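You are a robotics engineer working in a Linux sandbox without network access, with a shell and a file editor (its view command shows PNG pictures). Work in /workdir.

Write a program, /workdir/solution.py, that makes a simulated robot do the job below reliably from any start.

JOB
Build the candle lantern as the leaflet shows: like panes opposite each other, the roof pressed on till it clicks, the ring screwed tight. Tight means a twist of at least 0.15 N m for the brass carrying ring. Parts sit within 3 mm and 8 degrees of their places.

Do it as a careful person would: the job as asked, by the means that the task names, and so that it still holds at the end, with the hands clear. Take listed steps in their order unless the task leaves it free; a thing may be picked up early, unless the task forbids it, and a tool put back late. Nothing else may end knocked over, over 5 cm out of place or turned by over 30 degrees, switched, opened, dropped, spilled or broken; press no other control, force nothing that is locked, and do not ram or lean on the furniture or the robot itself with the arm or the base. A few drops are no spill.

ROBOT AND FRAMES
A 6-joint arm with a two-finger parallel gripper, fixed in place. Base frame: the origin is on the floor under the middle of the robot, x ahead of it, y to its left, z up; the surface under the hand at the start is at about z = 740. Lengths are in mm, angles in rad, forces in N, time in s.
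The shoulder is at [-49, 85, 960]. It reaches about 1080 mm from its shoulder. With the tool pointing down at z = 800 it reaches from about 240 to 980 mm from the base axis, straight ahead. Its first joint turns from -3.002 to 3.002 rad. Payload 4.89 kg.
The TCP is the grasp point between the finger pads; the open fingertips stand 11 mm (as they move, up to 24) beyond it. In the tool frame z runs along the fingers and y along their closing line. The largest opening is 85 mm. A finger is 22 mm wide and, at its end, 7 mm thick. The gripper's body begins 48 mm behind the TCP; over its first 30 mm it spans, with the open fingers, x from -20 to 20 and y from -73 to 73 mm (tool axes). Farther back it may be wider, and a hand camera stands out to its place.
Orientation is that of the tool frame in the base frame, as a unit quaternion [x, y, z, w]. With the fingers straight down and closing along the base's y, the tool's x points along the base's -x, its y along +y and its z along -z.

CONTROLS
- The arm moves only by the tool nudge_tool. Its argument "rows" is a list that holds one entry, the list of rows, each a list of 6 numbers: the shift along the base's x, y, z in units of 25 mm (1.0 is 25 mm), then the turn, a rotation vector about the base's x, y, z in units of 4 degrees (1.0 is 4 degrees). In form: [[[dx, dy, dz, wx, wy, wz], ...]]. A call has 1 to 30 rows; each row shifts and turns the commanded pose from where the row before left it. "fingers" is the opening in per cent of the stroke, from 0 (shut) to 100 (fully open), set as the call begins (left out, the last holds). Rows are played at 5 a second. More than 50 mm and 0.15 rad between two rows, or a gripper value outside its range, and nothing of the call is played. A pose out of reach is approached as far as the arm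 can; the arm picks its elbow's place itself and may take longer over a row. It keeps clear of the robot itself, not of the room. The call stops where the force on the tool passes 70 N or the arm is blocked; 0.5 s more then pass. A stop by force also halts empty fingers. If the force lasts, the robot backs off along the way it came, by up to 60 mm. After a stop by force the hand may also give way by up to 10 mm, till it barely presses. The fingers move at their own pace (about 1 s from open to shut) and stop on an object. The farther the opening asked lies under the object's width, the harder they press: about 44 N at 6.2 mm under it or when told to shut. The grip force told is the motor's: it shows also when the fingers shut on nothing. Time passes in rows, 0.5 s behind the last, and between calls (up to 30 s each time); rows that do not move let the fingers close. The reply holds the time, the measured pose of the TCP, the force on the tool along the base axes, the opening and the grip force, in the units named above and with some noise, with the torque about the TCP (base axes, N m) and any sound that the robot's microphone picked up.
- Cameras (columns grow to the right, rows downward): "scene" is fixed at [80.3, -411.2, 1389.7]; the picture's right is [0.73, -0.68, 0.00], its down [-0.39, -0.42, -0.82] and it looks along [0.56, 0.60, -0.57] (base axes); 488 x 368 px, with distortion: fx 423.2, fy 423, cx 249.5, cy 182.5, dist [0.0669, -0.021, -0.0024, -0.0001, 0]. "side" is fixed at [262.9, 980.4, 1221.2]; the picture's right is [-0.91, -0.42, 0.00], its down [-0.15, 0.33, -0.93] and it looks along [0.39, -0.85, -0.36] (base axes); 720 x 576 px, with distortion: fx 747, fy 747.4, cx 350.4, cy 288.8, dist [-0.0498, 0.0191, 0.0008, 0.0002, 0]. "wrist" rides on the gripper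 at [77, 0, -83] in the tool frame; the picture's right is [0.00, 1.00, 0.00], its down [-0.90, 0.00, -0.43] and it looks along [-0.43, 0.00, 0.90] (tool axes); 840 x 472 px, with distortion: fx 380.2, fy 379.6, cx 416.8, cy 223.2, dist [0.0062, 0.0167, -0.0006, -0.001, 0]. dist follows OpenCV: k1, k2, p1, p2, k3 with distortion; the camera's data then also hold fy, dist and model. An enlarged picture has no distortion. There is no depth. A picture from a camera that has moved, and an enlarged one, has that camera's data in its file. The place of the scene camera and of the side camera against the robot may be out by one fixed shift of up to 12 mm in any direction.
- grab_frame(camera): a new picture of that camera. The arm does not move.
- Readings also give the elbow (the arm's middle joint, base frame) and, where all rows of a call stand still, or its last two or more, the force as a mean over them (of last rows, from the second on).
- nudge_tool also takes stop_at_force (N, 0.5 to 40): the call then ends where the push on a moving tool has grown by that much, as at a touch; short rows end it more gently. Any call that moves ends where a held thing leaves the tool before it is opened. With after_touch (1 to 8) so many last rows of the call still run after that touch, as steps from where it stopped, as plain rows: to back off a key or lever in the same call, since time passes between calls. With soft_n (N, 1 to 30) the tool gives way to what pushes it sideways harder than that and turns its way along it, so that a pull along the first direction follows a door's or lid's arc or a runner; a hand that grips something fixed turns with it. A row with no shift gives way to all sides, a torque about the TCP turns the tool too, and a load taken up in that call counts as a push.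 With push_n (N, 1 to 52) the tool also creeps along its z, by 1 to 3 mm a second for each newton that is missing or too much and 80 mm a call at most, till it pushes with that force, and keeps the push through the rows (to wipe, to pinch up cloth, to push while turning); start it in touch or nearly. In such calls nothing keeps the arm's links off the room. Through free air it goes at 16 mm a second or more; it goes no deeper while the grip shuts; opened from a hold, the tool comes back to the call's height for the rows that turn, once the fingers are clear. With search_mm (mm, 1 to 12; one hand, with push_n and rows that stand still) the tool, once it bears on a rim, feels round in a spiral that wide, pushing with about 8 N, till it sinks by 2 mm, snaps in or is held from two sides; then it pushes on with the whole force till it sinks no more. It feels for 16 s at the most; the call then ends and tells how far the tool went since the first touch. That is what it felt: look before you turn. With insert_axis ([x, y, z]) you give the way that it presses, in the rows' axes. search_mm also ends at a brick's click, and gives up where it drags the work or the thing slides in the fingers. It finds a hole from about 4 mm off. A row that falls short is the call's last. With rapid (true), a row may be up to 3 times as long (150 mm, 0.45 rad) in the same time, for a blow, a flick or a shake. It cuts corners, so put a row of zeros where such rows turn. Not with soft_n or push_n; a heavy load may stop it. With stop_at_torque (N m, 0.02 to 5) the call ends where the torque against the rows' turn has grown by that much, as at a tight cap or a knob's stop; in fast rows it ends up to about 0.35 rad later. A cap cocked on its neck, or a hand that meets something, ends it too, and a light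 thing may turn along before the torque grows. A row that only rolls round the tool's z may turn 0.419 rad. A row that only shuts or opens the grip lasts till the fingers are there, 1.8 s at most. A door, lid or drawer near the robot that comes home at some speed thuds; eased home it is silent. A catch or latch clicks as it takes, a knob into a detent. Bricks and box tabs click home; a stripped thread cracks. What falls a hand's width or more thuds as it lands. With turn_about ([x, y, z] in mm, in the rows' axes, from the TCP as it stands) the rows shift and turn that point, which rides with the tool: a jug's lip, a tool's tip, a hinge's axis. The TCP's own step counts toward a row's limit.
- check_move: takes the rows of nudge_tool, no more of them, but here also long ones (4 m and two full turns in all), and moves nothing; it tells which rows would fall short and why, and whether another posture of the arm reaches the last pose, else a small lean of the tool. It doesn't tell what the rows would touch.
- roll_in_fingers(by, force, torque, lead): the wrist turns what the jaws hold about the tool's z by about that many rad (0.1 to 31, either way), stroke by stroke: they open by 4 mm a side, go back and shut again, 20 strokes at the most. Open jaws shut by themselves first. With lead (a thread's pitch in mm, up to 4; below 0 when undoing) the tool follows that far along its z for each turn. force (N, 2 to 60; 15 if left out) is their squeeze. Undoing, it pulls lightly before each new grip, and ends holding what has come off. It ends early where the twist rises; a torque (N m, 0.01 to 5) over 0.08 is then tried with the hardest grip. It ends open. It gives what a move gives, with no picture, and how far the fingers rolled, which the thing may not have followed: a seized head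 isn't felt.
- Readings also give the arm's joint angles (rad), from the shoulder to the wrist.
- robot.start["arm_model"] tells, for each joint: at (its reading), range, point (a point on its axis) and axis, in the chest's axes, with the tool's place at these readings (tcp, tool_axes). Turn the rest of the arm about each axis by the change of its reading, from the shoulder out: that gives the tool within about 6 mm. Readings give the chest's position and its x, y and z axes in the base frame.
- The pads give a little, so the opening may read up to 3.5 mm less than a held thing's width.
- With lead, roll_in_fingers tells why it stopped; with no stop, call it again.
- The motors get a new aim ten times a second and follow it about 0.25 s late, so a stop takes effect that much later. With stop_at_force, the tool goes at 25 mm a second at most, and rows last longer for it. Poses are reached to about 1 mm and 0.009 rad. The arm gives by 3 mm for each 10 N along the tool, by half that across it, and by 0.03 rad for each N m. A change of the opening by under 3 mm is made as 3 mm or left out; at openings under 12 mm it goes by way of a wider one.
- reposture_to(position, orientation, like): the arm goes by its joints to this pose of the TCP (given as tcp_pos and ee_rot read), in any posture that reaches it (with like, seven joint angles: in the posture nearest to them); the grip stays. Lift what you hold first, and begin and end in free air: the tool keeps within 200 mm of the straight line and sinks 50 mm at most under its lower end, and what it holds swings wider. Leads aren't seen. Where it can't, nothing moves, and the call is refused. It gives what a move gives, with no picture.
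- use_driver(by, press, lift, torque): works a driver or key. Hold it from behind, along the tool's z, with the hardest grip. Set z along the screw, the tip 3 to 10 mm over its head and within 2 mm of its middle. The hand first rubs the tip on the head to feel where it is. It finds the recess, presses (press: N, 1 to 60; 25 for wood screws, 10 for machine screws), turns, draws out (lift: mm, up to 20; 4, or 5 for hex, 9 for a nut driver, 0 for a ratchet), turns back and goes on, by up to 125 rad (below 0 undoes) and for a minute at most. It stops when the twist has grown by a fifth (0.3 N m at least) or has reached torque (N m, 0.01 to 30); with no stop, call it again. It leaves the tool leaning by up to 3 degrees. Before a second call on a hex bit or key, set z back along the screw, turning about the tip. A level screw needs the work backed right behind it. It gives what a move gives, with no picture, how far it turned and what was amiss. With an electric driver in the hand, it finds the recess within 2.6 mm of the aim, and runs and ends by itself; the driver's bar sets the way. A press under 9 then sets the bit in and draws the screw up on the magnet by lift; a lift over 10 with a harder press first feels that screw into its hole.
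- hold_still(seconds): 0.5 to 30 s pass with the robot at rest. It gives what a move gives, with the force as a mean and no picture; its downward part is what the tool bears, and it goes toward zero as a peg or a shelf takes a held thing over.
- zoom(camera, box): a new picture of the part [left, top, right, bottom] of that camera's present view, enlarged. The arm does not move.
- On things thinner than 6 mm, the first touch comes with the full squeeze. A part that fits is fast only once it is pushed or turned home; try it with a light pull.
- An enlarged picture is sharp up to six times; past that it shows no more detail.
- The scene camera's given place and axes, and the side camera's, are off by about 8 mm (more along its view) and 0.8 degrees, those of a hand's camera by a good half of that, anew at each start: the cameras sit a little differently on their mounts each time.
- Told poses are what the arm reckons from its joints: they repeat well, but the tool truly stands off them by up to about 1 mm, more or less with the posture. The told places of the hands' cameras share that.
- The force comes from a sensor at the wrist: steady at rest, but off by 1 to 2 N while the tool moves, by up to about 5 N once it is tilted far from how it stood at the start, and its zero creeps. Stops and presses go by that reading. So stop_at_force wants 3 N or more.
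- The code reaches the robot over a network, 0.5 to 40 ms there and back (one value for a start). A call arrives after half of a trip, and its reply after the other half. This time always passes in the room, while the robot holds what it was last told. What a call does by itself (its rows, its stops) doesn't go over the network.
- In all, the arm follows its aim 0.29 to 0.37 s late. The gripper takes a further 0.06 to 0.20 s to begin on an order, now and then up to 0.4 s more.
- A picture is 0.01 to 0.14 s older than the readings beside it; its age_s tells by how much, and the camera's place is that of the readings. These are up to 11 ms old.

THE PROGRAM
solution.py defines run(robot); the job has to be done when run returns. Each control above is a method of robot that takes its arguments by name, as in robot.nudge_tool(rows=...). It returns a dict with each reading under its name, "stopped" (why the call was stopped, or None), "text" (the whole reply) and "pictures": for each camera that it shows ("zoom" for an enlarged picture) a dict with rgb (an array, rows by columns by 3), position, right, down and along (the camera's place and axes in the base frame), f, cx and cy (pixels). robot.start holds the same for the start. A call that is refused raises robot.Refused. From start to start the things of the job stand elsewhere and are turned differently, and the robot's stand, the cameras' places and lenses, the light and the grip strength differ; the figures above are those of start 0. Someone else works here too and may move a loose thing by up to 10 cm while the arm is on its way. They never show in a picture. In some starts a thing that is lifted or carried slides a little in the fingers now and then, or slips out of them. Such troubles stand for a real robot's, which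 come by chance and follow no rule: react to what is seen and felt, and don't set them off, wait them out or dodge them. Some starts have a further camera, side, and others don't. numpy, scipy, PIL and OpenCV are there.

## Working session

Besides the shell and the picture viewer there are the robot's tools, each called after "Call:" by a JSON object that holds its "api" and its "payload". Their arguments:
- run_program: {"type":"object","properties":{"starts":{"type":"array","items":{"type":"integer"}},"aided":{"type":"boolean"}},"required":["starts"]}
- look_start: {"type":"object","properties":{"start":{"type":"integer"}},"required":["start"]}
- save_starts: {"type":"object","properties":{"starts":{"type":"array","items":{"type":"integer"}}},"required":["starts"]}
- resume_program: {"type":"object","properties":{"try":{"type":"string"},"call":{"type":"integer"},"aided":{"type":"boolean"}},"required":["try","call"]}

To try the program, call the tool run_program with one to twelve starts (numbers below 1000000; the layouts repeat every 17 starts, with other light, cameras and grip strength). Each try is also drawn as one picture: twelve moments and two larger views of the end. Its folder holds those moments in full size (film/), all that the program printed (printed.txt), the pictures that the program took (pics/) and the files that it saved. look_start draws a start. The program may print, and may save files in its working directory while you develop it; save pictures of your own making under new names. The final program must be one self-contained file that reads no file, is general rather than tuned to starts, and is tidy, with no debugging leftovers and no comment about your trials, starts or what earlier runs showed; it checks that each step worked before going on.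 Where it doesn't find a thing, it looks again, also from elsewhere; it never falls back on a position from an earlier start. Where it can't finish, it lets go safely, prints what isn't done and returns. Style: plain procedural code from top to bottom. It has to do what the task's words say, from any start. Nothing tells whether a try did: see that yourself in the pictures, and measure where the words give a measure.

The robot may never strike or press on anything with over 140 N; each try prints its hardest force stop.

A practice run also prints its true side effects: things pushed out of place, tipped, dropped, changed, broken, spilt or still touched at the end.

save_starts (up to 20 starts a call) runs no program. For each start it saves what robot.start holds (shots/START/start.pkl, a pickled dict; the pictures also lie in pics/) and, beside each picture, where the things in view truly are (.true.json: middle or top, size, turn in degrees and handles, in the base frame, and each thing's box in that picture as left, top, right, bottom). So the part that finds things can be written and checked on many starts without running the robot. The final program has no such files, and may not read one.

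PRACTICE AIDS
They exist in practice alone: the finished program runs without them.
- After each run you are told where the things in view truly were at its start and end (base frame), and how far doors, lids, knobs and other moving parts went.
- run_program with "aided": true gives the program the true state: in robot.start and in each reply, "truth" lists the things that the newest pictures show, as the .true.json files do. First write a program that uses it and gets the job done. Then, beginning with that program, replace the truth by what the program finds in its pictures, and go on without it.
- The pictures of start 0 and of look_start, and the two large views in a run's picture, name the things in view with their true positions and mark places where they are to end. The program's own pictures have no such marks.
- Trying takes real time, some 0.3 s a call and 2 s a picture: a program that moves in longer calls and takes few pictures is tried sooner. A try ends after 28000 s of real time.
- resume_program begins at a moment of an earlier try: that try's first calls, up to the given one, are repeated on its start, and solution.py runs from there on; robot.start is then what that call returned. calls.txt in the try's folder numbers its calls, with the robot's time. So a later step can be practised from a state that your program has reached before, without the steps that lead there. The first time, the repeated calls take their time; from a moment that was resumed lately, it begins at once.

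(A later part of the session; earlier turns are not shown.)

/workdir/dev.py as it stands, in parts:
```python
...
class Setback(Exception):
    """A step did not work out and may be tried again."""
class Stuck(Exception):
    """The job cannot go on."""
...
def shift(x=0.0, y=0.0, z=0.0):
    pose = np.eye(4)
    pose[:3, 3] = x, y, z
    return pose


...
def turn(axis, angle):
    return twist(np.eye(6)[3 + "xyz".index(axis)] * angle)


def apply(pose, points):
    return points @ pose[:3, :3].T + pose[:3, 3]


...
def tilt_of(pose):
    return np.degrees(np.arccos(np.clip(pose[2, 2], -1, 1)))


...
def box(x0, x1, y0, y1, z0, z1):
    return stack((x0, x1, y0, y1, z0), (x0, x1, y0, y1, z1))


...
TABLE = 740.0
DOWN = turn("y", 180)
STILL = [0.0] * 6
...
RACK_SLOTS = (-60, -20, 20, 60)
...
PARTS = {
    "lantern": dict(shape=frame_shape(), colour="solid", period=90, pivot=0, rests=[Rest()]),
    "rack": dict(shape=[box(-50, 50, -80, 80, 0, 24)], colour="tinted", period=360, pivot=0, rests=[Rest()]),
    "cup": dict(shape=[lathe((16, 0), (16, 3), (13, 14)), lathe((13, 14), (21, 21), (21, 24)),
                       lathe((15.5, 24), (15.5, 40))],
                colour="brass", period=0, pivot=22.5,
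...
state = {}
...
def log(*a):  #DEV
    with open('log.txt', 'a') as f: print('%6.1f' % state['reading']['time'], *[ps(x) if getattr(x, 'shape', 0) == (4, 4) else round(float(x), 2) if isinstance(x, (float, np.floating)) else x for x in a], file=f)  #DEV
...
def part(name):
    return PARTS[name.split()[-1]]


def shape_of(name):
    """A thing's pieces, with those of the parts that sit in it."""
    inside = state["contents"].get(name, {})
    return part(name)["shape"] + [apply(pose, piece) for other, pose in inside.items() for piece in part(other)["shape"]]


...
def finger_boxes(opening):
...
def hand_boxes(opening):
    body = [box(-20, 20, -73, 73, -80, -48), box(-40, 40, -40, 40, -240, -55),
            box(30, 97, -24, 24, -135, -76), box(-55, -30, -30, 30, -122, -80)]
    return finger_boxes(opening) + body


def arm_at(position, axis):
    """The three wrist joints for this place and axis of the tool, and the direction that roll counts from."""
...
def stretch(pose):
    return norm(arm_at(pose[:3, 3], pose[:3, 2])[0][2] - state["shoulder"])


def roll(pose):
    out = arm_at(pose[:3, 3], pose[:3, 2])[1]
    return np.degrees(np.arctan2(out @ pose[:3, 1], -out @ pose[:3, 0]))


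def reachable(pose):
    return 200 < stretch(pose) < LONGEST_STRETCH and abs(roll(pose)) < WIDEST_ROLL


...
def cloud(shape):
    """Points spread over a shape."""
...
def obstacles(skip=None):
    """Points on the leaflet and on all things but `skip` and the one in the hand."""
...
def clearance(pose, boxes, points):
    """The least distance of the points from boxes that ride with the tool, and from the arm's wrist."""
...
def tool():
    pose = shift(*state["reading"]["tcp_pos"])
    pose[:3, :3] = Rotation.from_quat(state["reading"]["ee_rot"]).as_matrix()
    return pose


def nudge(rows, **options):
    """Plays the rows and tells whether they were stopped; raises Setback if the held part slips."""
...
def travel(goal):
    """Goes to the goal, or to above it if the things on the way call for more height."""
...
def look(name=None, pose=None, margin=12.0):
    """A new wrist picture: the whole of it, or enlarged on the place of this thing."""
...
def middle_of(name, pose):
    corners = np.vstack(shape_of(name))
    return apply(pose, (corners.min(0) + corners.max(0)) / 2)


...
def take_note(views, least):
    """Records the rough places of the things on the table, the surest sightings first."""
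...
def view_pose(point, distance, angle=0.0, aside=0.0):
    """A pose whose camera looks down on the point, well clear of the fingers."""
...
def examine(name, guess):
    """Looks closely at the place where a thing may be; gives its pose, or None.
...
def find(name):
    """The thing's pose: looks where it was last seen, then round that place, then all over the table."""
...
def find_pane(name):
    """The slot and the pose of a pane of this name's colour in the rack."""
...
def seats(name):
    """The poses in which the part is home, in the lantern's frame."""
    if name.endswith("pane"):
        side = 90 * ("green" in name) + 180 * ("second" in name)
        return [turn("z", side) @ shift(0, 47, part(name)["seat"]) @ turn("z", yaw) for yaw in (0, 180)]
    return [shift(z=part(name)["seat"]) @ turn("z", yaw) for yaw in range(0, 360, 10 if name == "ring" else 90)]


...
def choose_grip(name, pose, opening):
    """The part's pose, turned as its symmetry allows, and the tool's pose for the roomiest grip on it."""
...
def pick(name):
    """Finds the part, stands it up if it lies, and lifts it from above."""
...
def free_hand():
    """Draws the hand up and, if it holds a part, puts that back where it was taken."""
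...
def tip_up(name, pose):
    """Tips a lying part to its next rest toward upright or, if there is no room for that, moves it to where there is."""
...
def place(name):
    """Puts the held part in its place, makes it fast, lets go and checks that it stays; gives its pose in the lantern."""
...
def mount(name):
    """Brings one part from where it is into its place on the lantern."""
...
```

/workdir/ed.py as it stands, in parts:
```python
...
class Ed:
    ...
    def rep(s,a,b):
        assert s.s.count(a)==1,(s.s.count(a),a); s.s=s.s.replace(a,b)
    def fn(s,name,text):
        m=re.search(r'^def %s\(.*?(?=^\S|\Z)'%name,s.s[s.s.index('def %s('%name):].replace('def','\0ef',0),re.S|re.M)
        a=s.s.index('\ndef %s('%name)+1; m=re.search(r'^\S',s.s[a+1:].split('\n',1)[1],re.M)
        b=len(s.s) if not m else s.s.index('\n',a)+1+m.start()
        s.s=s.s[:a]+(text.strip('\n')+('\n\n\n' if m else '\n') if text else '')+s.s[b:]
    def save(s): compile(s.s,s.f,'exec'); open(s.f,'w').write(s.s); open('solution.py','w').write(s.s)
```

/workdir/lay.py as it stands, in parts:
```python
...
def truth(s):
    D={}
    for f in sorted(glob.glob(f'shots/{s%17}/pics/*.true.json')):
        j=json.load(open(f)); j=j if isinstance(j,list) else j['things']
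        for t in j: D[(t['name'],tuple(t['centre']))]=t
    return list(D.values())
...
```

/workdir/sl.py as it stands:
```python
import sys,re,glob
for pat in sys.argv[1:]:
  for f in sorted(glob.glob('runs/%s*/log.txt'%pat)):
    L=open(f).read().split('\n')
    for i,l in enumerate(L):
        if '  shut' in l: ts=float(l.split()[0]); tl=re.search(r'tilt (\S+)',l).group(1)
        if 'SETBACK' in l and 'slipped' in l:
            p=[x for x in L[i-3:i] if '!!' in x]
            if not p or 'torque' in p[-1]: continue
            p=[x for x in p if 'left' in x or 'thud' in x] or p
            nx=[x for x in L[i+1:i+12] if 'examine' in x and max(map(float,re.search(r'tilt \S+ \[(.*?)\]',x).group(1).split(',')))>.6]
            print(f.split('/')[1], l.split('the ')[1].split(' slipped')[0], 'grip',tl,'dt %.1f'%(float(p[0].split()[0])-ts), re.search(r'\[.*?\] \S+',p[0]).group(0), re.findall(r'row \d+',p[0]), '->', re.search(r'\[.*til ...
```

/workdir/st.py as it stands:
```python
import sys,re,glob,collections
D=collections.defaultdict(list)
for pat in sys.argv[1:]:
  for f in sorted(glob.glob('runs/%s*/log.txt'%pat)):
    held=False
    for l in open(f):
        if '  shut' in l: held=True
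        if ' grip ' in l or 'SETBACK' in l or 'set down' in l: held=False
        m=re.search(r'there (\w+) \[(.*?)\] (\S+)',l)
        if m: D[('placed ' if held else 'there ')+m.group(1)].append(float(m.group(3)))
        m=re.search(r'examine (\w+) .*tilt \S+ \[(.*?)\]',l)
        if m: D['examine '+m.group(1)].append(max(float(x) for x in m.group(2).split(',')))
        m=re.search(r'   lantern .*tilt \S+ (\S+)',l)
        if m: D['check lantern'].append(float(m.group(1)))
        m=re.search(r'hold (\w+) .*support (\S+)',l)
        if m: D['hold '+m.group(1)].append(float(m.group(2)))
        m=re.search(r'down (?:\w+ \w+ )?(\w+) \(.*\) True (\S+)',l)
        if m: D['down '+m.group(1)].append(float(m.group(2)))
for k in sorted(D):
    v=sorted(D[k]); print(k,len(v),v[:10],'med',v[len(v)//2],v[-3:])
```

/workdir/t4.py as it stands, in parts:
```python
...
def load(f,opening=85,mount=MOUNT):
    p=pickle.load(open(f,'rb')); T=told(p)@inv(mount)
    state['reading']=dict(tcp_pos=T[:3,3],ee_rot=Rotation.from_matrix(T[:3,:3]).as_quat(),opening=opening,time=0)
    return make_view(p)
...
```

View /workdir/v/a.png

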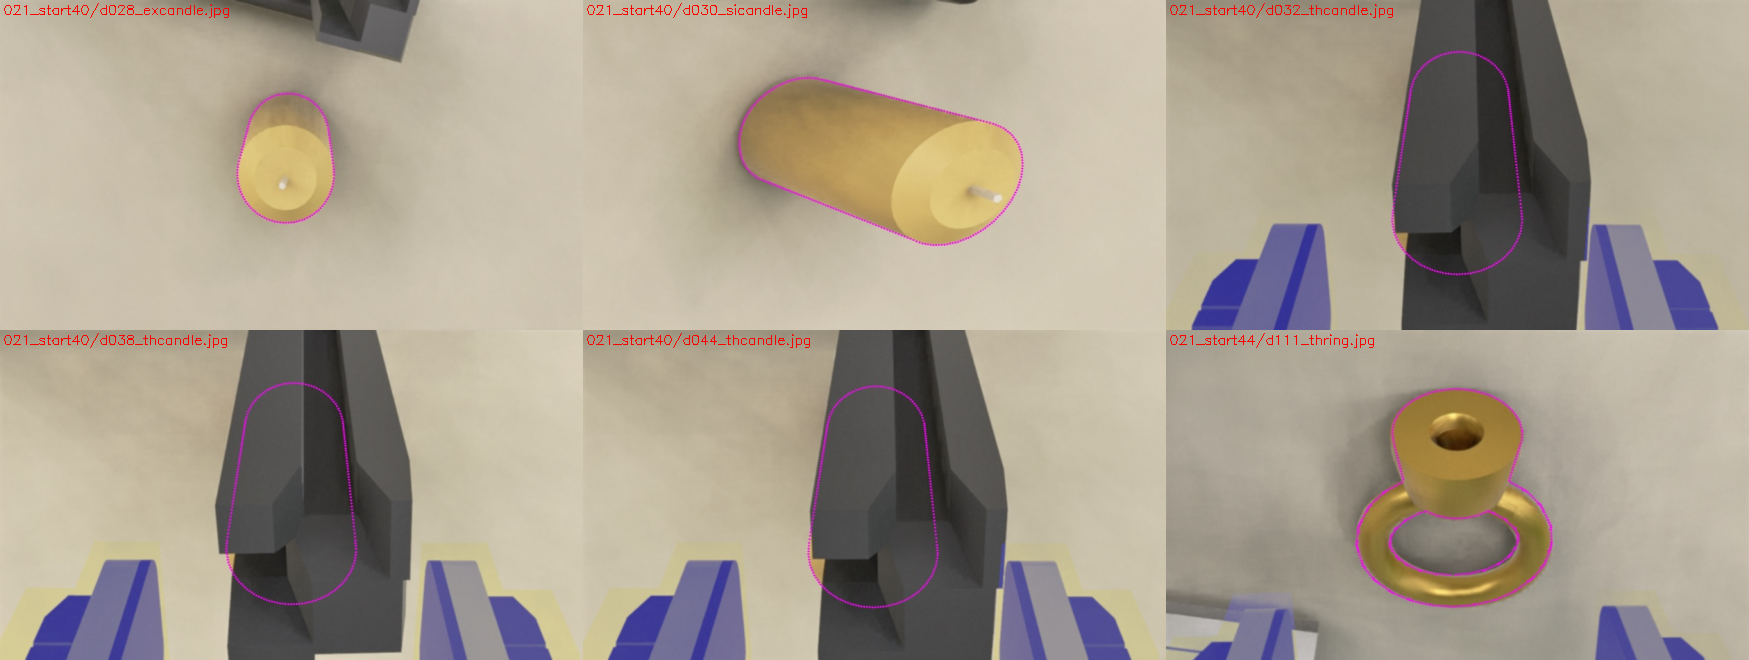

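View /workdir/runs/021_start44/film.png

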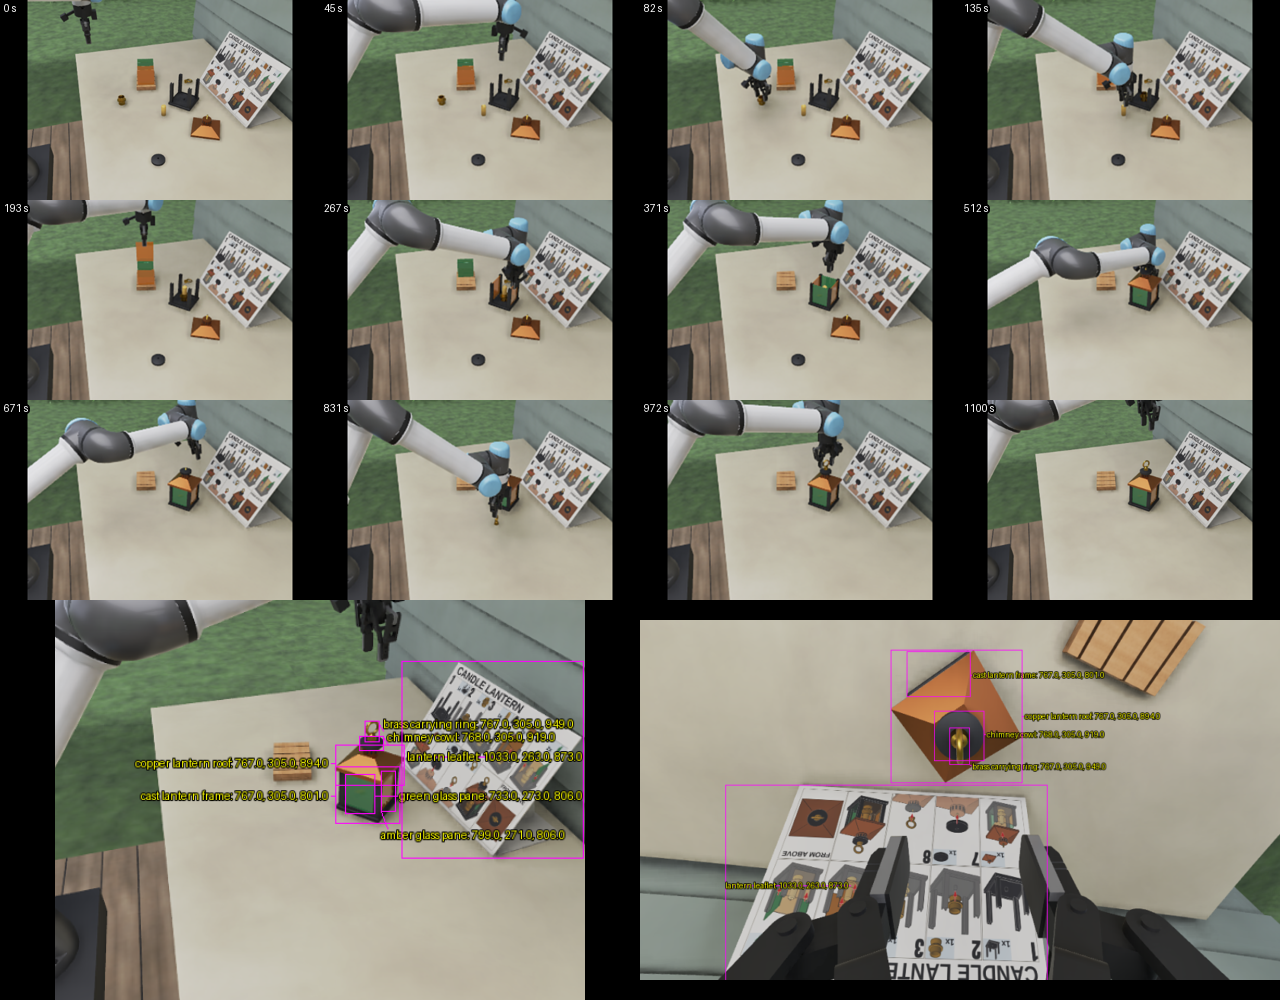

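```bash
cd /workdir; cat > t10.py <<'EOF'
import numpy as np, pickle, dev as D
from dev import *
np.set_printoptions(precision=1,suppress=True)
import glob
print(glob.glob('shots/*')[:20])
s=pickle.load(open('shots/10/start.pkl','rb'))
print(s['chest position'], s['arm_model']['point'], s['elbow'], s['arm_model']['range'])
state['shoulder']=np.add(s["chest position"], s["arm_model"]["point"][0])
for tcp,yaw,lean in (((883.4,479.2,768.3),18,12),((883.8,463.7,767.4),1.4,12),((864,476,765),17.2,6)):
    P=shift(*tcp)@turn('z',yaw)@turn('y',-lean)@DOWN
    J=arm_at(P[:3,3],P[:3,2])[0]
    print(P[:3,2],J,stretch(P))
    S=state['shoulder'];F=J[2];d=norm(F-S);a=(425**2-392**2+d*d)/(2*d);u=(F-S)/d;n=np.array([0,0,1])-u*u[2];n/=norm(n);E=S+a*u+np.sqrt(425**2-a*a)*n
    top=np.array([769,306,934.]);t=np.clip((top-F)@(E-F)/392**2,0,1);print('elbow',E,'t',t,'dist',norm(F+t*(E-F)-top),F+t*(E-F)-top)
EOF
python3 t10.py; grep -E 'leant' runs/021_start44/log.txt | tail -12 | cut -c1-170; grep -E 'shut|spot' runs/021_start44/log.txt | sed -n 9,24p | cut -c1-170; ls runs/021_start44 | grep -v jpg; sed -n 325,330p runs/021_start44/calls.txt | cut -c1-300
```

```text
['shots/3', 'shots/8', 'shots/5', 'shots/9', 'shots/2', 'shots/11', 'shots/13', 'shots/6', 'shots/14', 'shots/7', 'shots/0', 'shots/10', 'shots/15', 'shots/12', 'shots/16', 'shots/4', 'shots/1']
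[0.1, -0.0, 960.0] [[60.0, 0.0, 0.0], [-44.2, 90.4, 0.0], [-44.2, 90.4, 0.0], [37.4, -15.3, 424.2], [286.7, 272.0, 329.6], [190.8, 355.3, 329.6], [256.4, 430.8, 229.7]] [37.0, -15.0, 1384.0] [[-2.96706, 2.96706], [-1.65806, 1.95477], [0.0, 0.0], [0.03491, 2.86234], [-1.15192, 4.76475], [-2.96706, 2.96706], [-3.05433, 3.05433]]
[ 0.2  0.1 -1. ] [[ 835.5  463.7 1005. ]
 [ 745.1  426.5  984.3]
 [ 796.   302.5  984.3]] 796.0402439770846
elbow [ 441.1  156.6 1064.5] t 0.03285237939717732 dist 55.71323019362736 [15.4 -8.3 52.9]
[ 0.2  0.  -1. ] [[ 833.5  462.5 1004.1]
 [ 742.8  425.2  984.6]
 [ 793.7  301.3  984.6]] 793.4038592471347
elbow [ 439.8  155.9 1070.2] t 0.02414002222167222 dist 55.73065366133737 [16.1 -8.3 52.7]
[ 0.1  0.  -1. ] [[ 839.8  468.5 1005.7]
 [ 748.   430.4  995.3]
 [ 799.3  306.6  995.3]] 801.0653408067551
elbow [ 442.   158.4 1058.5] t 0.045888886188862305 dist 65.94845783707748 [13.9 -6.2 64.2]
 643.7    !! [884.8, 463.4, 769.0] 52.1 [-0.2, 0.1, 0.1] ['the forearm leant on something, up to 49 N', 'hardest press of base, trunk or arm so far: 78 N', 'stops so far:
 644.8    !! [884.9, 462.7, 769.5] 52.1 [-0.5, 0.3, 0.4] ['the forearm leant on something, up to 67 N', 'hardest press of base, trunk or arm so far: 78 N', 'stops so far:
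 646.5    !! [889.0, 462.8, 781.9] 52.1 [-0.8, 0.2, 0.3] ['the forearm leant on something, up to 81 N', 'hardest press of base, trunk or arm so far: 81 N', 'stops so far:
 680.6    !! [883.7, 463.6, 767.1] 52.1 [-0.4, -0.1, 0.6] ['the forearm leant on something, up to 8 N', 'hardest press of base, trunk or arm so far: 81 N', 'stops so far:
 681.8    !! [884.1, 463.6, 767.2] 52.1 [-0.6, 0.3, 0.3] ['the forearm leant on something, up to 12 N', 'hardest press of base, trunk or arm so far: 81 N', 'stops so far:
 682.9    !! [884.3, 463.9, 767.2] 52.1 [-0.6, 0.2, 0.5] ['the forearm leant on something, up to 15 N', 'hardest press of base, trunk or arm so far: 81 N', 'stops so far:
 684.0    !! [884.6, 463.8, 767.5] 52.1 [-0.5, 0.3, 0.8] ['the forearm leant on something, up to 25 N', 'hardest press of base, trunk or arm so far: 81 N', 'stops so far:
 685.1    !! [885.0, 463.9, 767.8] 52.1 [-0.3, 0.1, 0.7] ['the forearm leant on something, up to 32 N', 'hardest press of base, trunk or arm so far: 81 N', 'stops so far:
 686.2    !! [884.7, 463.6, 768.5] 52.1 [-0.5, 0.1, 0.3] ['the forearm leant on something, up to 45 N', 'hardest press of base, trunk or arm so far: 81 N', 'stops so far:
 687.3    !! [884.9, 463.2, 768.9] 52.1 [-0.7, -0.1, 0.3] ['the forearm leant on something, up to 57 N', 'hardest press of base, trunk or arm so far: 81 N', 'stops so far
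 688.5    !! [885.5, 463.9, 770.5] 52.1 [-0.4, -0.3, 0.6] ['the forearm leant on something, up to 73 N', 'hardest press of base, trunk or arm so far: 81 N', 'stops so far
 690.3    !! [885.6, 464.3, 772.8] 5.9 [-1.1, 0.4, 4.9] ['the forearm leant on something, up to 15 N', 'hardest press of base, trunk or arm so far: 81 N', 'stops so far: 
 489.0 spot [865.4 476.3 740. ] yaw 17.2 tilt 0.0 [560. 320. 740.] yaw 77.2 tilt 0.0
 518.9   shut 37.5 [26.9 -0.3 11.5] yaw 0.4 tilt 74.5 [-0.2, 0.0, 0.4]
 531.0 spot [885.1 480.2 740. ] yaw 18.0 tilt 0.0 [560. 320. 740.] yaw 78.0 tilt 0.0
 563.5   shut 0.0 [36.3  2.3 30. ] yaw -0.1 tilt 68.1 [-0.6, 0.5, 0.0]
 574.7 spot [884.9 480.3 740. ] yaw 18.0 tilt 0.0 [560. 320. 740.] yaw 78.0 tilt 0.0
 605.6   shut 5.9 [29.9  0.5 18.1] yaw 0.3 tilt 68.4 [-0.8, 0.1, 1.0]
 616.8 spot [887.3 464.1 740. ] yaw 1.4 tilt 0.0 [660. 140. 740.] yaw 1.4 tilt 0.0
 648.5   shut 0.0 [34.7  0.8 25.1] yaw 0.1 tilt 69.5 [-0.9, -0.1, 0.3]
 659.5 spot [887.1 463.8 740. ] yaw 1.2 tilt 0.0 [660. 140. 740.] yaw 1.2 tilt 0.0
 690.3   shut 5.9 [28.9 -0.6 14.6] yaw -0.2 tilt 69.5 [-1.1, 0.4, 4.9]
 702.0 spot [882.6 447.1 740. ] yaw -21.9 tilt 0.0 [680. 160. 740.] yaw -41.9 tilt 0.0
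 725.7   shut 37.5 [26.3 -0.  10.5] yaw 0.5 tilt 70.7 [-0.5, -0.1, 1.5]
 767.1 spot [680.  161.2 740. ] yaw -41.1 tilt 0.0 [680.  161.2 740. ] yaw -41.1 tilt 0.0
 787.0   shut 37.5 [12.1  0.2 39.7] yaw 0.2 tilt 134.9 [2.4, 2.1, -0.5]
 840.3   shut 37.3 [-0.4 -0.2 34. ] yaw 0.2 tilt 179.9 [0.0, 0.1, 0.2]
 877.8   shut 37.3 [-0.  0. 34.] yaw 0.1 tilt 179.7 [-0.3, 0.4, 0.3]
calls.txt
film
film.png
log.txt
map.pkl
mount.pkl
pics
printed.txt
solution.py
325 480.0 s nudge_tool
326 480.0 s zoom
327 481.6 s nudge_tool
328 483.7 s nudge_tool
329 483.7 s zoom
330 484.9 s nudge_tool
```

```bash
cd /workdir; cat ed.py; cat > p1.py <<'EOF'
from ed import Ed
e=Ed()
e.rep('''from scipy.spatial.transform import Rotation''','''from scipy.spatial.distance import cdist
from scipy.spatial.transform import Rotation''')
e.fn('hand_boxes','''def hand_boxes(opening):
    """The fingers, the gripper's body, the camera, and its line of sight to the fingertips."""
    body = [box(-20, 20, -73, 73, -80, -48), box(-40, 40, -40, 40, -240, -55), box(-55, -30, -30, 30, -122, -80)]
    camera = [box(30, 97, -24, 24, -135, -76), box(0, 70, -10, 10, -76, -25), box(0, 45, -10, 10, -25, 10)]
    return finger_boxes(opening) + body + camera
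''')
e.rep('''def stretch(pose):''','''def arm_points(pose):
    """Points along the middle of the wrist and of the forearm."""
    joints = arm_at(pose[:3, 3], pose[:3, 2])[0]
    half = (joints[2] - state["shoulder"]) / 2
    up = np.cross(np.cross(half, [0, 0, 1]), half)
    elbow = joints[2] - half + up / norm(up) * np.sqrt(max(408 ** 2 - half @ half, 0))
    return np.vstack([joints[:2], np.linspace(joints[2], elbow, 8)])


def stretch(pose):''')
e.fn('clearance','''def clearance(pose, boxes, points):
    """The least distance of the points from the arm and from boxes that ride with the tool."""
    arm = arm_points(pose)
    least = cdist(arm, points).min(initial=arm[:, 2].min() - TABLE) - 65
    local = apply(inv(pose), points[cdist(points, [pose[:3, 3]])[:, 0] < 280])
    for corners in boxes:
        least = np.maximum(corners.min(0) - local, local - corners.max(0)).max(1).min(initial=least)
    return least
''')
e.rep('''"""Plays the rows and tells whether they were stopped; raises Setback if the held part slips."""''',
      '''"""Plays the rows and tells whether they were stopped; a slip, or the arm bearing on something, is a setback."""''')
e.rep('''        raise Setback(f"the {name} slipped")
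''','''        raise Setback(f"the {name} slipped")
    if "leant on" in reading["text"] and np.sum(rows, 0)[2] < 0:
        raise Setback("the arm touched something")
''')
e.rep('''        nudge([np.r_[np.clip(error, -5, 5) / 25, 0, 0, 0], STILL])
''','''        if nudge([np.r_[np.clip(error, -5, 5) / 25, 0, 0, 0], STILL]):
            raise Setback("the hand is blocked")
''')
e.rep('''height = points[near, 2].max(initial=TABLE) + depth + 25''','''height = points[near, 2].max(initial=TABLE + 80) + depth + 25''')
e.rep('''def examine(name, guess):''','''def examine(name, guess, angle=0.0):''')
e.rep('''distance, aside=0.72 if state["held"] == "roof" else 0))''','''distance, angle, 0.72 if state["held"] == "roof" else 0))''')
e.rep('''travel(view_pose(middle_of(name, pose), distance, aside=aside))''','''travel(view_pose(middle_of(name, pose), distance, angle, aside))''')
e.rep('''                pose = examine(name, guess)
''','''                pose = examine(name, guess, roll(tool()))
''')
e.rep('''                merit = min(room, 20) + 5 * min(room, 3) - abs(lean) - abs(roll(grip)) / 40
                options.append((merit, pose @ turn("z", yaw), grip))
                options[-1] += (room, lean)  #DEV
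                break
''','''                if room > LEAST_ROOM:
                    merit = min(room, 20) / 2 + 5 * min(room, 7) - abs(lean) - abs(roll(grip)) / 40
                    options.append((merit, pose @ turn("z", yaw), grip))
                    options[-1] += (room, lean)  #DEV
                if room > 7:
                    break
''')
e.rep('''WIDEST_ROLL = 165
''','''WIDEST_ROLL = 165
LEAST_ROOM = -5
''')
e.rep('''    grips = [grip for grip in grips if reachable(shift(z=30) @ here @ grip) and reachable(shift(z=30) @ spot @ grip)]
    if not grips:
        raise Setback(f"the {name} is out of reach")
    grip = max(grips, key=lambda grip: min(clearance(here @ grip, hand_boxes(girth + 14), points), 8))
''','''    options = [(min(clearance(here @ grip, hand_boxes(girth + 14), points), 8), grip) for grip in grips
               if reachable(shift(z=30) @ here @ grip) and reachable(shift(z=30) @ spot @ grip)]
    room, grip = max(options, key=lambda option: option[0], default=(LEAST_ROOM, None))
    if room <= LEAST_ROOM:
        raise Setback(f"the {name} is out of reach")
''')
e.rep('''def pick(name):
    """Finds the part, stands it up if it lies, and lifts it from above."""
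    slot, pose = find_pane(name) if name.endswith("pane") else (None, find(name))
    take_note([look()], 0.8)
    for attempt in range(4):
        if tilt_of(pose) > 20:
            tip_up(name, pose)
            pose = find(name)
    if tilt_of(pose) > 20:
        raise Setback(f"the {name} does not stay upright")
''','''def pick(name):
    """Finds the part, stands it up if it lies, and lifts it from above."""
    slot, pose = find_pane(name) if name.endswith("pane") else (None, stand_up(name))
''')
e.rep('''    rack = find("rack")
''','''    rack = find("rack")
    take_note([look()], 0.8)
''')
e.rep('''def half_turn(pressing):''','''def stand_up(name):
    """Finds the part and tips it up until it stands on its foot; gives its pose."""
    for _ in range(5):
        pose = find(name)
        take_note([look()], 0.8)
        if tilt_of(pose) < 20:
            return pose
        tip_up(name, pose)
    raise Setback(f"the {name} does not stay upright")


def half_turn(pressing):''')
e.fn('mount','''def mount(name):
    """Brings one part from where it is into its place on the lantern."""
    pick(name)
    state["contents"]["lantern"][name] = place(name)
    state["places"].pop(name, None)
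    state["on table"].discard(name)
    state["clouds"]["lantern"] = cloud(shape_of("lantern"))


def persist(step, name):
    """Does a step with a part, beginning anew with an empty hand after each setback."""
    for attempt in range(8):
        try:
            if attempt:
                free_hand()
                find("lantern")
            step(name)
            return
        except Setback as setback:
            log('SETBACK', setback)  #DEV
            print(f"Setback: {setback}.")
    raise Stuck(f"too many setbacks with the {name}")
''')
e.rep('''            mount(to_do[0])
''','''            if to_do[0] == "roof":
                # Once the roof is on, the arm cannot reach low behind the lantern.
                persist(stand_up, "ring")
            persist(mount, to_do[0])
''')
e.rep('for attempt in range(3):','for _ in range(3):')
e.save()
EOF
python3 p1.py; python3 -c "import solution"; cat lay.py; python3 - <<'EOF'
import pickle
m=pickle.load(open('/workdir/runs/021_start40/map.pkl','rb')); print(len(m[0]),len(m[1]),m[2].keys())
EOF
nproc
```

```text
import re
class Ed:
    def __init__(s,f='dev.py'): s.f=f; s.s=open(f).read()
    def rep(s,a,b):
        assert s.s.count(a)==1,(s.s.count(a),a); s.s=s.s.replace(a,b)
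    def fn(s,name,text):
        m=re.search(r'^def %s\(.*?(?=^\S|\Z)'%name,s.s[s.s.index('def %s('%name):].replace('def','\0ef',0),re.S|re.M)
        a=s.s.index('\ndef %s('%name)+1; m=re.search(r'^\S',s.s[a+1:].split('\n',1)[1],re.M)
        b=len(s.s) if not m else s.s.index('\n',a)+1+m.start()
        s.s=s.s[:a]+(text.strip('\n')+('\n\n\n' if m else '\n') if text else '')+s.s[b:]
    def save(s): compile(s.s,s.f,'exec'); open(s.f,'w').write(s.s); open('solution.py','w').write(s.s)
import json,glob,numpy as np,cv2,pickle
def truth(s):
    D={}
    for f in sorted(glob.glob(f'shots/{s%17}/pics/*.true.json')):
        j=json.load(open(f)); j=j if isinstance(j,list) else j['things']
        for t in j: D[(t['name'],tuple(t['centre']))]=t
    return list(D.values())
if __name__=='__main__':
    ims=[]
    print([t for t in truth(0) if 'leaf' in t['name'] or 'rack' in t['name']])
    for s in range(17):
        im=np.full((330,400,3),255,np.uint8); P=lambda p:np.int32(np.c_[(900-p[:,1])/3,(1200-p[:,0])/3])
        T=truth(s)
        for t in T:
            a=np.radians(t['yaw']); R=np.array([[np.cos(a),-np.sin(a)],[np.sin(a),np.cos(a)]]); h=np.array(t['size'][:2])/2
            p=np.array(t['centre'][:2])+(np.array([[1,1],[1,-1],[-1,-1],[-1,1]])*h)@R.T
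            cv2.polylines(im,[P(p)],True,(0,0,0)); 
            if 'pane' not in t['name']: cv2.putText(im,t['name'].split()[-1][:4],tuple(P(p).mean(0).astype(int)+[8,0]),0,0.4,(0,0,255))
        st=pickle.load(open(f'shots/{s}/start.pkl','rb')); c=st['pictures']['scene']; p=np.array(c['position']); a=np.array(c['along']); q=p+a*(740-p[2])/a[2]
        cv2.circle(im,tuple(P(q[None])[0]),3,(255,0,0),-1); cv2.putText(im,str(s),(5,20),0,0.7,(255,0,0)); im[:,0]=0; im[0]=0; ims.append(im)
        r=[t for t in T if 'rack' in t['name']][0]; a=np.radians(r['yaw']); R=np.array([[np.cos(a),-np.sin(a)],[np.sin(a),np.cos(a)]])
        print(s,st['chest position'],q.round(),sorted([(tuple(((np.array(t['centre'][:2])-r['centre'][:2])@R).round(1).tolist()[::-1]),t['name'][0],t['tilt']) for t in T if 'pane' in t['name'] and 'rack' not in t['name']]))
    ims+=[ims[0]*0]*3
    cv2.imwrite('v/a.png',np.vstack([np.hstack(ims[k:k+5]) for k in range(0,20,5)]))
2809 355 dict_keys(['roof', 'rack', 'cowl', 'ring', 'cup', 'lantern', 'candle'])
2
```

```bash
cd /workdir; cat > mc.py <<'EOF'
"""planner check on the 17 layouts, as they are and with one part moved"""
import numpy as np, pickle, glob, sys, time, dev as D, lay
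from dev import *
last=[None]
D.log=lambda *a: last.__setitem__(0,a)
rng=np.random.default_rng(int(sys.argv[2]) if len(sys.argv)>2 else 0)
N=int(sys.argv[1])
NM={'frame':'lantern','cup':'cup','candle':'candle','cowl':'cowl','roof':'roof','ring':'ring','rack':'rack'}
class Done(Exception): pass
def fake_jaws(o): raise Done()
D.jaws=fake_jaws
def setup(s,stage):
    f=[g for g in sorted(glob.glob('runs/0*/map.pkl')) if int(g.split('start')[1].split('/')[0])%17==s and g[5:8] in('018','021')][-1]
    top,paper,pl=pickle.load(open(f,'rb'))
    state.update({'shoulder':np.array([60,0,960.]),'held':None,'places':{},'table top':top,'leaflet':np.vstack([paper+[0,0,z] for z in range(0,271,30)]),
      'contents':{'lantern':{},'rack':{f'{k} pane':shift(0,k,8) for k in RACK_SLOTS}}})
    state['places']['rack']=pl['rack']
    for t in lay.truth(s):
        n=NM.get(t['name'].split()[-1])
        if n and n!='ring': state['places'][n]=shift(*t['centre'][:2],740)@turn('z',t['yaw'])
    state['places']['ring']=pl['ring']
    order=['cup','candle','first amber pane','second amber pane','first green pane','second green pane','roof','cowl']
    for n in order[:stage]:
        state['contents']['lantern'][n]=seats(n)[0]; state['places'].pop(n,None)
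    if stage>=6: state['contents']['rack']={}
    state['clouds']={n:cloud(shape_of(n)) for n in PARTS}
for name,stage in (('cup',0),('candle',1),('ring',6),('roof',6),('cowl',7)):
    out=[];bad=[];t0=time.time();cnt=0
    for s in range(17):
        setup(s,stage); P0=state['places'][name]
        for k in range(N+1):
            while True:
                a=rng.uniform(0,6.28);r=rng.uniform(20,100)*(k>0);P=shift(r*np.cos(a),r*np.sin(a))@P0
                o=obstacles(name); gap=cdist(apply(P,state['clouds'][name])[:,:2],o[:,:2]).min()
                if gap>15 or k==0: break
            state['places'][name]=P; cnt+=k>0
            try:
                if name=='ring':
                    try: tip_up(name,P)
                    except Done: res=(int(norm(last[0][1][:3,3]-last[0][2][:3,3])),)
                else:
                    choose_grip(name,P,part(name)['width']+18); res=(int(min(last[0][3],99)),last[0][4])
                if k==0: out.append(res)
                elif name!='ring' and (res[0]<3 or abs(res[1])>12): bad.append((s,int(gap),int(norm(P[:2,3]-[60,0])),res))
            except Setback as e: bad.append((s,k,int(gap),int(norm(P[:2,3]-[60,0])),str(e)[-12:]))
    print(name,'%.1f s each'%((time.time()-t0)/17/(N+1)),out); print('   moved',cnt,bad)
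EOF
OMP_NUM_THREADS=1 timeout 570 python3 mc.py 5
```

```text
cup 0.1 s each [(52, 0), (53, 0), (31, 0), (42, 0), (45, 0), (28, 0), (47, 0), (30, 0), (31, 0), (39, 0), (90, 0), (30, 0), (21, 0), (30, 0), (22, 0), (46, 0), (33, 0)]
   moved 85 []
candle 0.3 s each [(55, 0), (16, 0), (36, 0), (24, 0), (37, 0), (59, 0), (7, -8), (91, 0), (24, 0), (9, 0), (22, 0), (33, 0), (33, 0), (33, 0), (84, 0), (59, 0), (54, 0)]
   moved 85 [(9, 22, 865, (10, -16))]
ring 0.6 s each [(347,), (70,), (0,), (79,), (270,), (0,), (59,), (300,), (174,), (101,), (350,), (69,), (0,), (0,), (70,), (0,), (0,)]
   moved 85 [(4, 1, 47, 945, 'out of reach'), (4, 2, 99, 961, 'out of reach'), (4, 5, 118, 945, 'out of reach'), (10, 1, 44, 982, 'out of reach'), (10, 4, 41, 961, 'out of reach')]
roof 0.0 s each [(67, 0), (90, 0), (96, 0), (99, 0), (99, 0), (95, 0), (66, 0), (68, 0), (90, 0), (48, 0), (58, 0), (72, 0), (70, 0), (67, 0), (71, 0), (77, 0), (99, 0)]
   moved 85 []
cowl 0.1 s each [(99, 0), (93, 0), (24, 0), (24, 0), (99, 0), (31, 0), (99, 0), (40, 0), (22, 0), (99, 0), (99, 0), (99, 0), (99, 0), (25, 0), (99, 0), (51, 0), (11, 0)]
   moved 85 []
```

Call:
{"api": "run_program", "payload": {"starts": [40,44]}}

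```text
start 40: the program ran to its end; ended at 934 s after 536 calls; force stops 0; side effects: none; picture: runs/022_start40/film.png
truly, at the start (base frame, mm): cast lantern frame middle [560.0, 246.0, 801.0], turned 0.0 degrees; brass candle cup middle [778.0, 295.0, 760.0], turned -108.0 degrees; beeswax candle middle [648.0, 287.0, 768.0], turned -78.0 degrees; amber glass pane middle [750.0, 447.0, 800.0], turned -22.0 degrees; green glass pane middle [780.0, 521.0, 800.0], turned -22.0 degrees; amber glass pane middle [765.0, 484.0, 800.0], turned -22.0 degrees; green glass pane middle [795.0, 558.0, 800.0], turned -22.0 degrees; chimney cowl middle [602.0, -48.0, 747.0], turned 17.0 degrees; copper lantern roof middle [834.0, 45.0, 780.0], turned -94.0 degrees; brass carrying ring middle [620.0, 420.0, 747.0], turned 156.0 degrees
truly, at the end (base frame, mm): cast lantern frame middle [560.0, 246.0, 801.0], turned 0.0 degrees; brass candle cup middle [560.0, 246.0, 774.0], turned -132.0 degrees; beeswax candle middle [559.0, 246.0, 806.0], turned 121.0 degrees; amber glass pane middle [559.0, 199.0, 806.0], turned 0.0 degrees; green glass pane middle [607.0, 245.0, 806.0], turned 89.0 degrees; amber glass pane middle [560.0, 294.0, 806.0], turned 0.0 degrees; green glass pane middle [513.0, 247.0, 806.0], turned 90.0 degrees; chimney cowl middle [559.0, 246.0, 919.0], turned 59.0 degrees; copper lantern roof middle [560.0, 246.0, 894.0], turned -90.0 degrees; brass carrying ring middle [560.0, 246.0, 949.0], turned -171.0 degrees
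Setback: the roof slipped.
Setback: the cowl slipped.
The lantern is built.

start 44: the program ran to its end; ended at 1109 s after 629 calls; force stops 0; side effects: none; picture: runs/022_start44/film.png
truly, at the start (base frame, mm): cast lantern frame middle [769.0, 306.0, 801.0], turned 134.0 degrees; brass candle cup middle [473.0, 383.0, 760.0], turned -144.0 degrees; beeswax candle middle [643.0, 239.0, 768.0], turned 71.0 degrees; amber glass pane middle [620.0, 480.0, 800.0], turned -13.0 degrees; green glass pane middle [639.0, 558.0, 800.0], turned -13.0 degrees; amber glass pane middle [629.0, 519.0, 800.0], turned -13.0 degrees; green glass pane middle [648.0, 597.0, 800.0], turned -13.0 degrees; chimney cowl middle [542.0, -18.0, 747.0], turned -131.0 degrees; copper lantern roof middle [790.0, 93.0, 780.0], turned 63.0 degrees; brass carrying ring middle [860.0, 476.0, 747.0], turned 107.0 degrees; slotted pane rack middle [634.0, 538.0, 752.0], turned -13.0 degrees
truly, at the end (base frame, mm): cast lantern frame middle [769.0, 305.0, 801.0], turned 135.0 degrees; brass candle cup middle [768.0, 305.0, 774.0], turned -127.0 degrees; beeswax candle middle [769.0, 305.0, 806.0], turned 116.0 degrees; amber glass pane middle [736.0, 338.0, 806.0], turned 45.0 degrees; green glass pane middle [735.0, 272.0, 806.0], turned -45.0 degrees; amber glass pane middle [802.0, 272.0, 806.0], turned 45.0 degrees; green glass pane middle [802.0, 339.0, 806.0], turned -45.0 degrees; chimney cowl middle [768.0, 305.0, 919.0], turned -72.0 degrees; copper lantern roof middle [769.0, 305.0, 894.0], turned 135.0 degrees; brass carrying ring middle [769.0, 305.0, 949.0], turned -166.0 degrees; lantern leaflet middle [1033.0, 263.0, 873.0], turned -84.0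 degrees
Setback: the hand met something on its way.
Setback: the ring slipped.
The lantern is built.
```

```bash
cd /workdir; grep -c leant runs/022*/log.txt; grep -B8 -A8 'met something' runs/022_start44/log.txt | cut -c1-260; grep -A22 'grip candle' runs/022_start40/log.txt | cut -c1-200; python3 st.py 021; python3 sl.py 021 022
```

```text
runs/022_start40/log.txt:0
runs/022_start44/log.txt:0
 355.0   down first green pane (0, 0) True 17.06 [-0.3, -0.3, 1.2]
 355.0   hold edge [-0.  -0.2  0.4] yaw 0.0 tilt 0.0 support 0.86 d070
 362.4   hold edge [ 0.  -0.1  0.5] yaw 0.0 tilt 0.0 support 0.85 d071
 363.8   lantern [-0.1  0.  -0.3] yaw -0.0 tilt 0.0 0.97 d072
 373.2    settle 7 [ 0.1 -0.4 -0. ] [0.  1.2 0.1]
 383.0   down first green pane (1.5, 0) True 17.83 [-6.8, 1.9, 0.7]
 383.0   hold edge [-0.   0.1  0.3] yaw -0.0 tilt 0.0 support 0.88 d073
 390.2   hold edge [-0.  -0.1  1.1] yaw 0.0 tilt 0.0 support 0.84 d074
 391.7 SETBACK the hand met something on its way
 402.2   set down [640.3 557.1 783.1] yaw -13.1 tilt 0.2 35.06
 408.5 examine lantern [769.  304.2 740. ] yaw 44.9 tilt 0.0 [0.96, 0.96] d075
 411.0 examine rack [634.3 537.9 740. ] yaw -13.2 tilt 0.0 [0.9, 0.62, 0.9] d076
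 411.0   slot 20 green 1.78 [ 0. 20.  8.] yaw -0.0 tilt 4.0
 411.0       [-0.2 20.   8. ] yaw -0.0 tilt 4.0 0.94
 411.0   slot 60 green 1.74 [ 0. 60.  8.] yaw -0.0 tilt 0.0
 411.0       [ 0.2 60.   8. ] yaw -0.1 tilt 0.0 1.0
 411.0 grip first green pane [638.7 557.4 856.4] yaw -13.2 tilt 180.0 113.72 0
 132.6 grip candle [652.3 286.2 791.8] yaw 164.2 tilt 170.0 9.28 -10
 145.3   there candle [ 0.2  0.1 -0.2] 0.97 d032
 150.9    settle 2 [-0.3 -0.1 -0.1] [-0.1  0.1 -0.2]
 150.9   there candle [-0.1  0.  -0.1] 0.95 d033
 152.7   shut 22.0 [ 4.5  0.2 51.8] yaw 0.2 tilt 170.1 [-0.5, 0.6, -0.2]
 162.0   hold candle [-0.3 -0.1 -0.4] yaw -0.0 tilt 0.2 support 0.97 d034
 163.4   lantern [ 0.4  0.3 -0. ] yaw 0.0 tilt 0.0 0.98 d035
 168.2    settle 0 [0.1 0.  0.2] [ 0.4 -0.   0. ]
 173.8   down candle (0, 0) True 0.18 [0.8, 0.1, 1.0]
 173.8   lantern [0.2 0.1 0.2] yaw -0.0 tilt 0.0 0.98 d036
 177.5   there candle [ 1.  -0.4 -0.2] 0.76 d037
 180.4 examine lantern [559.7 246.2 740. ] yaw -0.4 tilt 0.0 [0.97, 0.97] d038
 183.0 examine rack [771.7 502.8 740. ] yaw 157.9 tilt 0.0 [0.89, 0.88, 0.89] d039
 183.0   slot -60 green 1.79 [  0. -60.   8.] yaw -0.0 tilt 0.0
 183.0       [ -0. -60.   8.] yaw -0.1 tilt 0.1 0.97
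 183.0   slot -20 green 1.86 [ -1. -20.   8.] yaw -0.0 tilt 0.0
 183.0       [ -0.6 -20.    8. ] yaw -0.1 tilt 0.0 0.9
 183.0   slot 20 amber 1.47 [ 1. 20.  8.] yaw -0.0 tilt 0.0
 183.0       [ 0.5 20.   8. ] yaw 0.0 tilt 0.0 0.69
 183.0   slot 60 amber 1.51 [ 1. 60.  8.] yaw -0.0 tilt 0.0
 183.0       [ 0.3 60.   8. ] yaw -0.0 tilt 0.0 0.96
 183.0 grip first amber pane [763.8 484.4 856.4] yaw -22.1 tilt 180.0 87.34 0
 189.5   there edge [-0.4  0.3 -0. ] 0.98 d042
check lantern 200 [0.62, 0.63, 0.64, 0.65, 0.68, 0.69, 0.72, 0.73, 0.75, 0.75] med 0.94 [0.99, 0.99, 1.0]
down candle 11 [-0.23, -0.09, -0.06, 0.01, 0.02, 0.14, 0.18, 0.57, 0.58, 0.72] med 0.14 [0.58, 0.72, 0.77]
down cowl 11 [-0.29, 0.12, 0.2, 0.21, 0.28, 0.28, 0.4, 0.45, 0.48, 0.53] med 0.28 [0.48, 0.53, 0.59]
down cup 12 [-0.07, -0.06, -0.01, 0.07, 0.07, 0.1, 0.12, 0.15, 0.15, 0.29] med 0.12 [0.29, 0.51, 0.73]
down pane 44 [-2.59, -0.73, -0.71, -0.6, -0.57, -0.55, -0.53, -0.42, -0.39, -0.35] med 0.36 [2.72, 3.77, 4.36]
down ring 11 [-0.6, -0.43, -0.29, -0.26, -0.25, 0.02, 0.05, 0.06, 0.13, 0.14] med 0.02 [0.13, 0.14, 0.24]
down roof 11 [-0.07, -0.04, 0.04, 0.1, 0.13, 0.46, 0.47, 0.5, 0.62, 0.65] med 0.46 [0.62, 0.65, 0.66]
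examine candle 19 [0.81, 0.82, 0.82, 0.83, 0.83, 0.83, 0.84, 0.85, 0.98, 0.99] med 0.99 [1.0, 1.0, 1.0]
examine cowl 12 [0.98, 1.0, 1.0, 1.0, 1.0, 1.0, 1.0, 1.0, 1.0, 1.0] med 1.0 [1.0, 1.0, 1.0]
examine cup 14 [0.11, 1.0, 1.0, 1.0, 1.0, 1.0, 1.0, 1.0, 1.0, 1.0] med 1.0 [1.0, 1.0, 1.0]
examine lantern 129 [0.83, 0.86, 0.86, 0.87, 0.91, 0.93, 0.93, 0.93, 0.93, 0.93] med 0.97 [1.0, 1.0, 1.0]
examine rack 44 [0.68, 0.7, 0.77, 0.77, 0.78, 0.79, 0.81, 0.83, 0.83, 0.83] med 0.88 [0.91, 0.93, 0.94]
examine ring 36 [0.8, 0.81, 0.81, 0.82, 0.84, 0.85, 0.85, 0.85, 0.86, 0.88] med 0.96 [1.0, 1.0, 1.0]
examine roof 15 [0.04, 0.99, 1.0, 1.0, 1.0, 1.0, 1.0, 1.0, 1.0, 1.0] med 1.0 [1.0, 1.0, 1.0]
hold candle 11 [0.87, 0.91, 0.91, 0.92, 0.92, 0.93, 0.93, 0.94, 0.94, 0.96] med 0.93 [0.94, 0.96, 0.96]
hold cowl 11 [0.83, 0.84, 0.89, 0.89, 0.9, 0.91, 0.91, 0.91, 0.92, 0.93] med 0.91 [0.92, 0.93, 0.95]
hold cup 12 [0.82, 0.89, 0.9, 0.91, 0.91, 0.92, 0.92, 0.92, 0.93, 0.93] med 0.92 [0.93, 0.93, 0.94]
hold edge 44 [0.53, 0.55, 0.57, 0.6, 0.64, 0.65, 0.7, 0.73, 0.8, 0.82] med 0.98 [1.0, 1.0, 1.0]
hold ring 11 [0.93, 0.93, 0.94, 0.94, 0.94, 0.96, 0.96, 0.96, 0.97, 0.97] med 0.96 [0.97, 0.97, 0.98]
hold roof 11 [0.84, 0.86, 0.88, 0.89, 0.9, 0.92, 0.96, 0.97, 0.99, 0.99] med 0.92 [0.99, 0.99, 0.99]
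placed candle 11 [0.76, 0.76, 0.76, 0.77, 0.77, 0.77, 0.78, 0.79, 0.8, 0.8] med 0.77 [0.8, 0.8, 0.83]
placed cowl 11 [0.89, 0.91, 0.92, 0.92, 0.93, 0.96, 0.96, 0.97, 0.97, 0.97] med 0.96 [0.97, 0.97, 0.99]
placed cup 12 [0.87, 0.89, 0.9, 0.91, 0.92, 0.92, 0.92, 0.92, 0.93, 0.94] med 0.92 [0.94, 0.94, 0.96]
placed edge 44 [0.8, 0.81, 0.82, 0.83, 0.85, 0.86, 0.89, 0.9, 0.91, 0.93] med 0.98 [1.0, 1.0, 1.0]
placed ring 33 [0.88, 0.88, 0.88, 0.89, 0.89, 0.9, 0.91, 0.91, 0.91, 0.91] med 0.98 [1.0, 1.0, 1.0]
placed roof 11 [0.94, 0.95, 0.96, 0.98, 0.99, 0.99, 1.0, 1.0, 1.0, 1.0] med 0.99 [1.0, 1.0, 1.0]
there candle 30 [0.03, 0.03, 0.03, 0.04, 0.04, 0.09, 0.1, 0.31, 0.72, 0.8] med 0.86 [0.94, 0.96, 0.99]
there cowl 24 [0.79, 0.81, 0.83, 0.83, 0.86, 0.87, 0.87, 0.88, 0.89, 0.89] med 0.92 [0.94, 0.95, 0.95]
there cup 25 [0.0, 0.92, 0.92, 0.92, 0.93, 0.93, 0.93, 0.93, 0.94, 0.94] med 0.94 [0.96, 0.96, 0.98]
there edge 88 [0.81, 0.86, 0.86, 0.87, 0.88, 0.88, 0.88, 0.88, 0.89, 0.89] med 0.97 [0.99, 0.99, 1.0]
there ring 50 [0.86, 0.88, 0.88, 0.9, 0.9, 0.92, 0.92, 0.93, 0.94, 0.95] med 0.98 [1.0, 1.0, 1.0]
there roof 26 [0.0, 0.01, 0.73, 0.81, 0.83, 0.84, 0.84, 0.84, 0.85, 0.87] med 0.99 [1.0, 1.0, 1.0]
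021_start41 roof grip 179.7 dt 3.0 [761.7, 146.3, 917.5] 0.0 ['row 4'] -> [571.2 220.  740. ] yaw 13.5 tilt 0.0
021_start43 cowl grip 179.6 dt 1.4 [758.5, -5.6, 791.3] 21.9 ['row 5'] -> [598.8 339.4 740. ] yaw 78.2 tilt 0.0
021_start44 ring grip 74.5 dt 3.0 [863.7, 476.1, 883.3] 0.0 ['row 4'] -> [768.9 305.7 740. ] yaw 43.8 tilt 0.0
022_start40 roof grip 179.9 dt 5.4 [670.9, 164.9, 944.3] 0.0 ['row 6'] -> [559.6 246.3 740. ] yaw -0.4 tilt 0.0
022_start40 cowl grip 179.7 dt 4.2 [601.1, -47.6, 987.9] 4.0 ['row 9'] -> [559.9 246.  740. ] yaw -0.0 tilt 0.0
022_start44 ring grip 179.8 dt 4.2 [539.3, 318.8, 992.3] 5.9 ['row 9'] -> [769.  304.5 740. ] yaw 44.8 tilt 0.0
```

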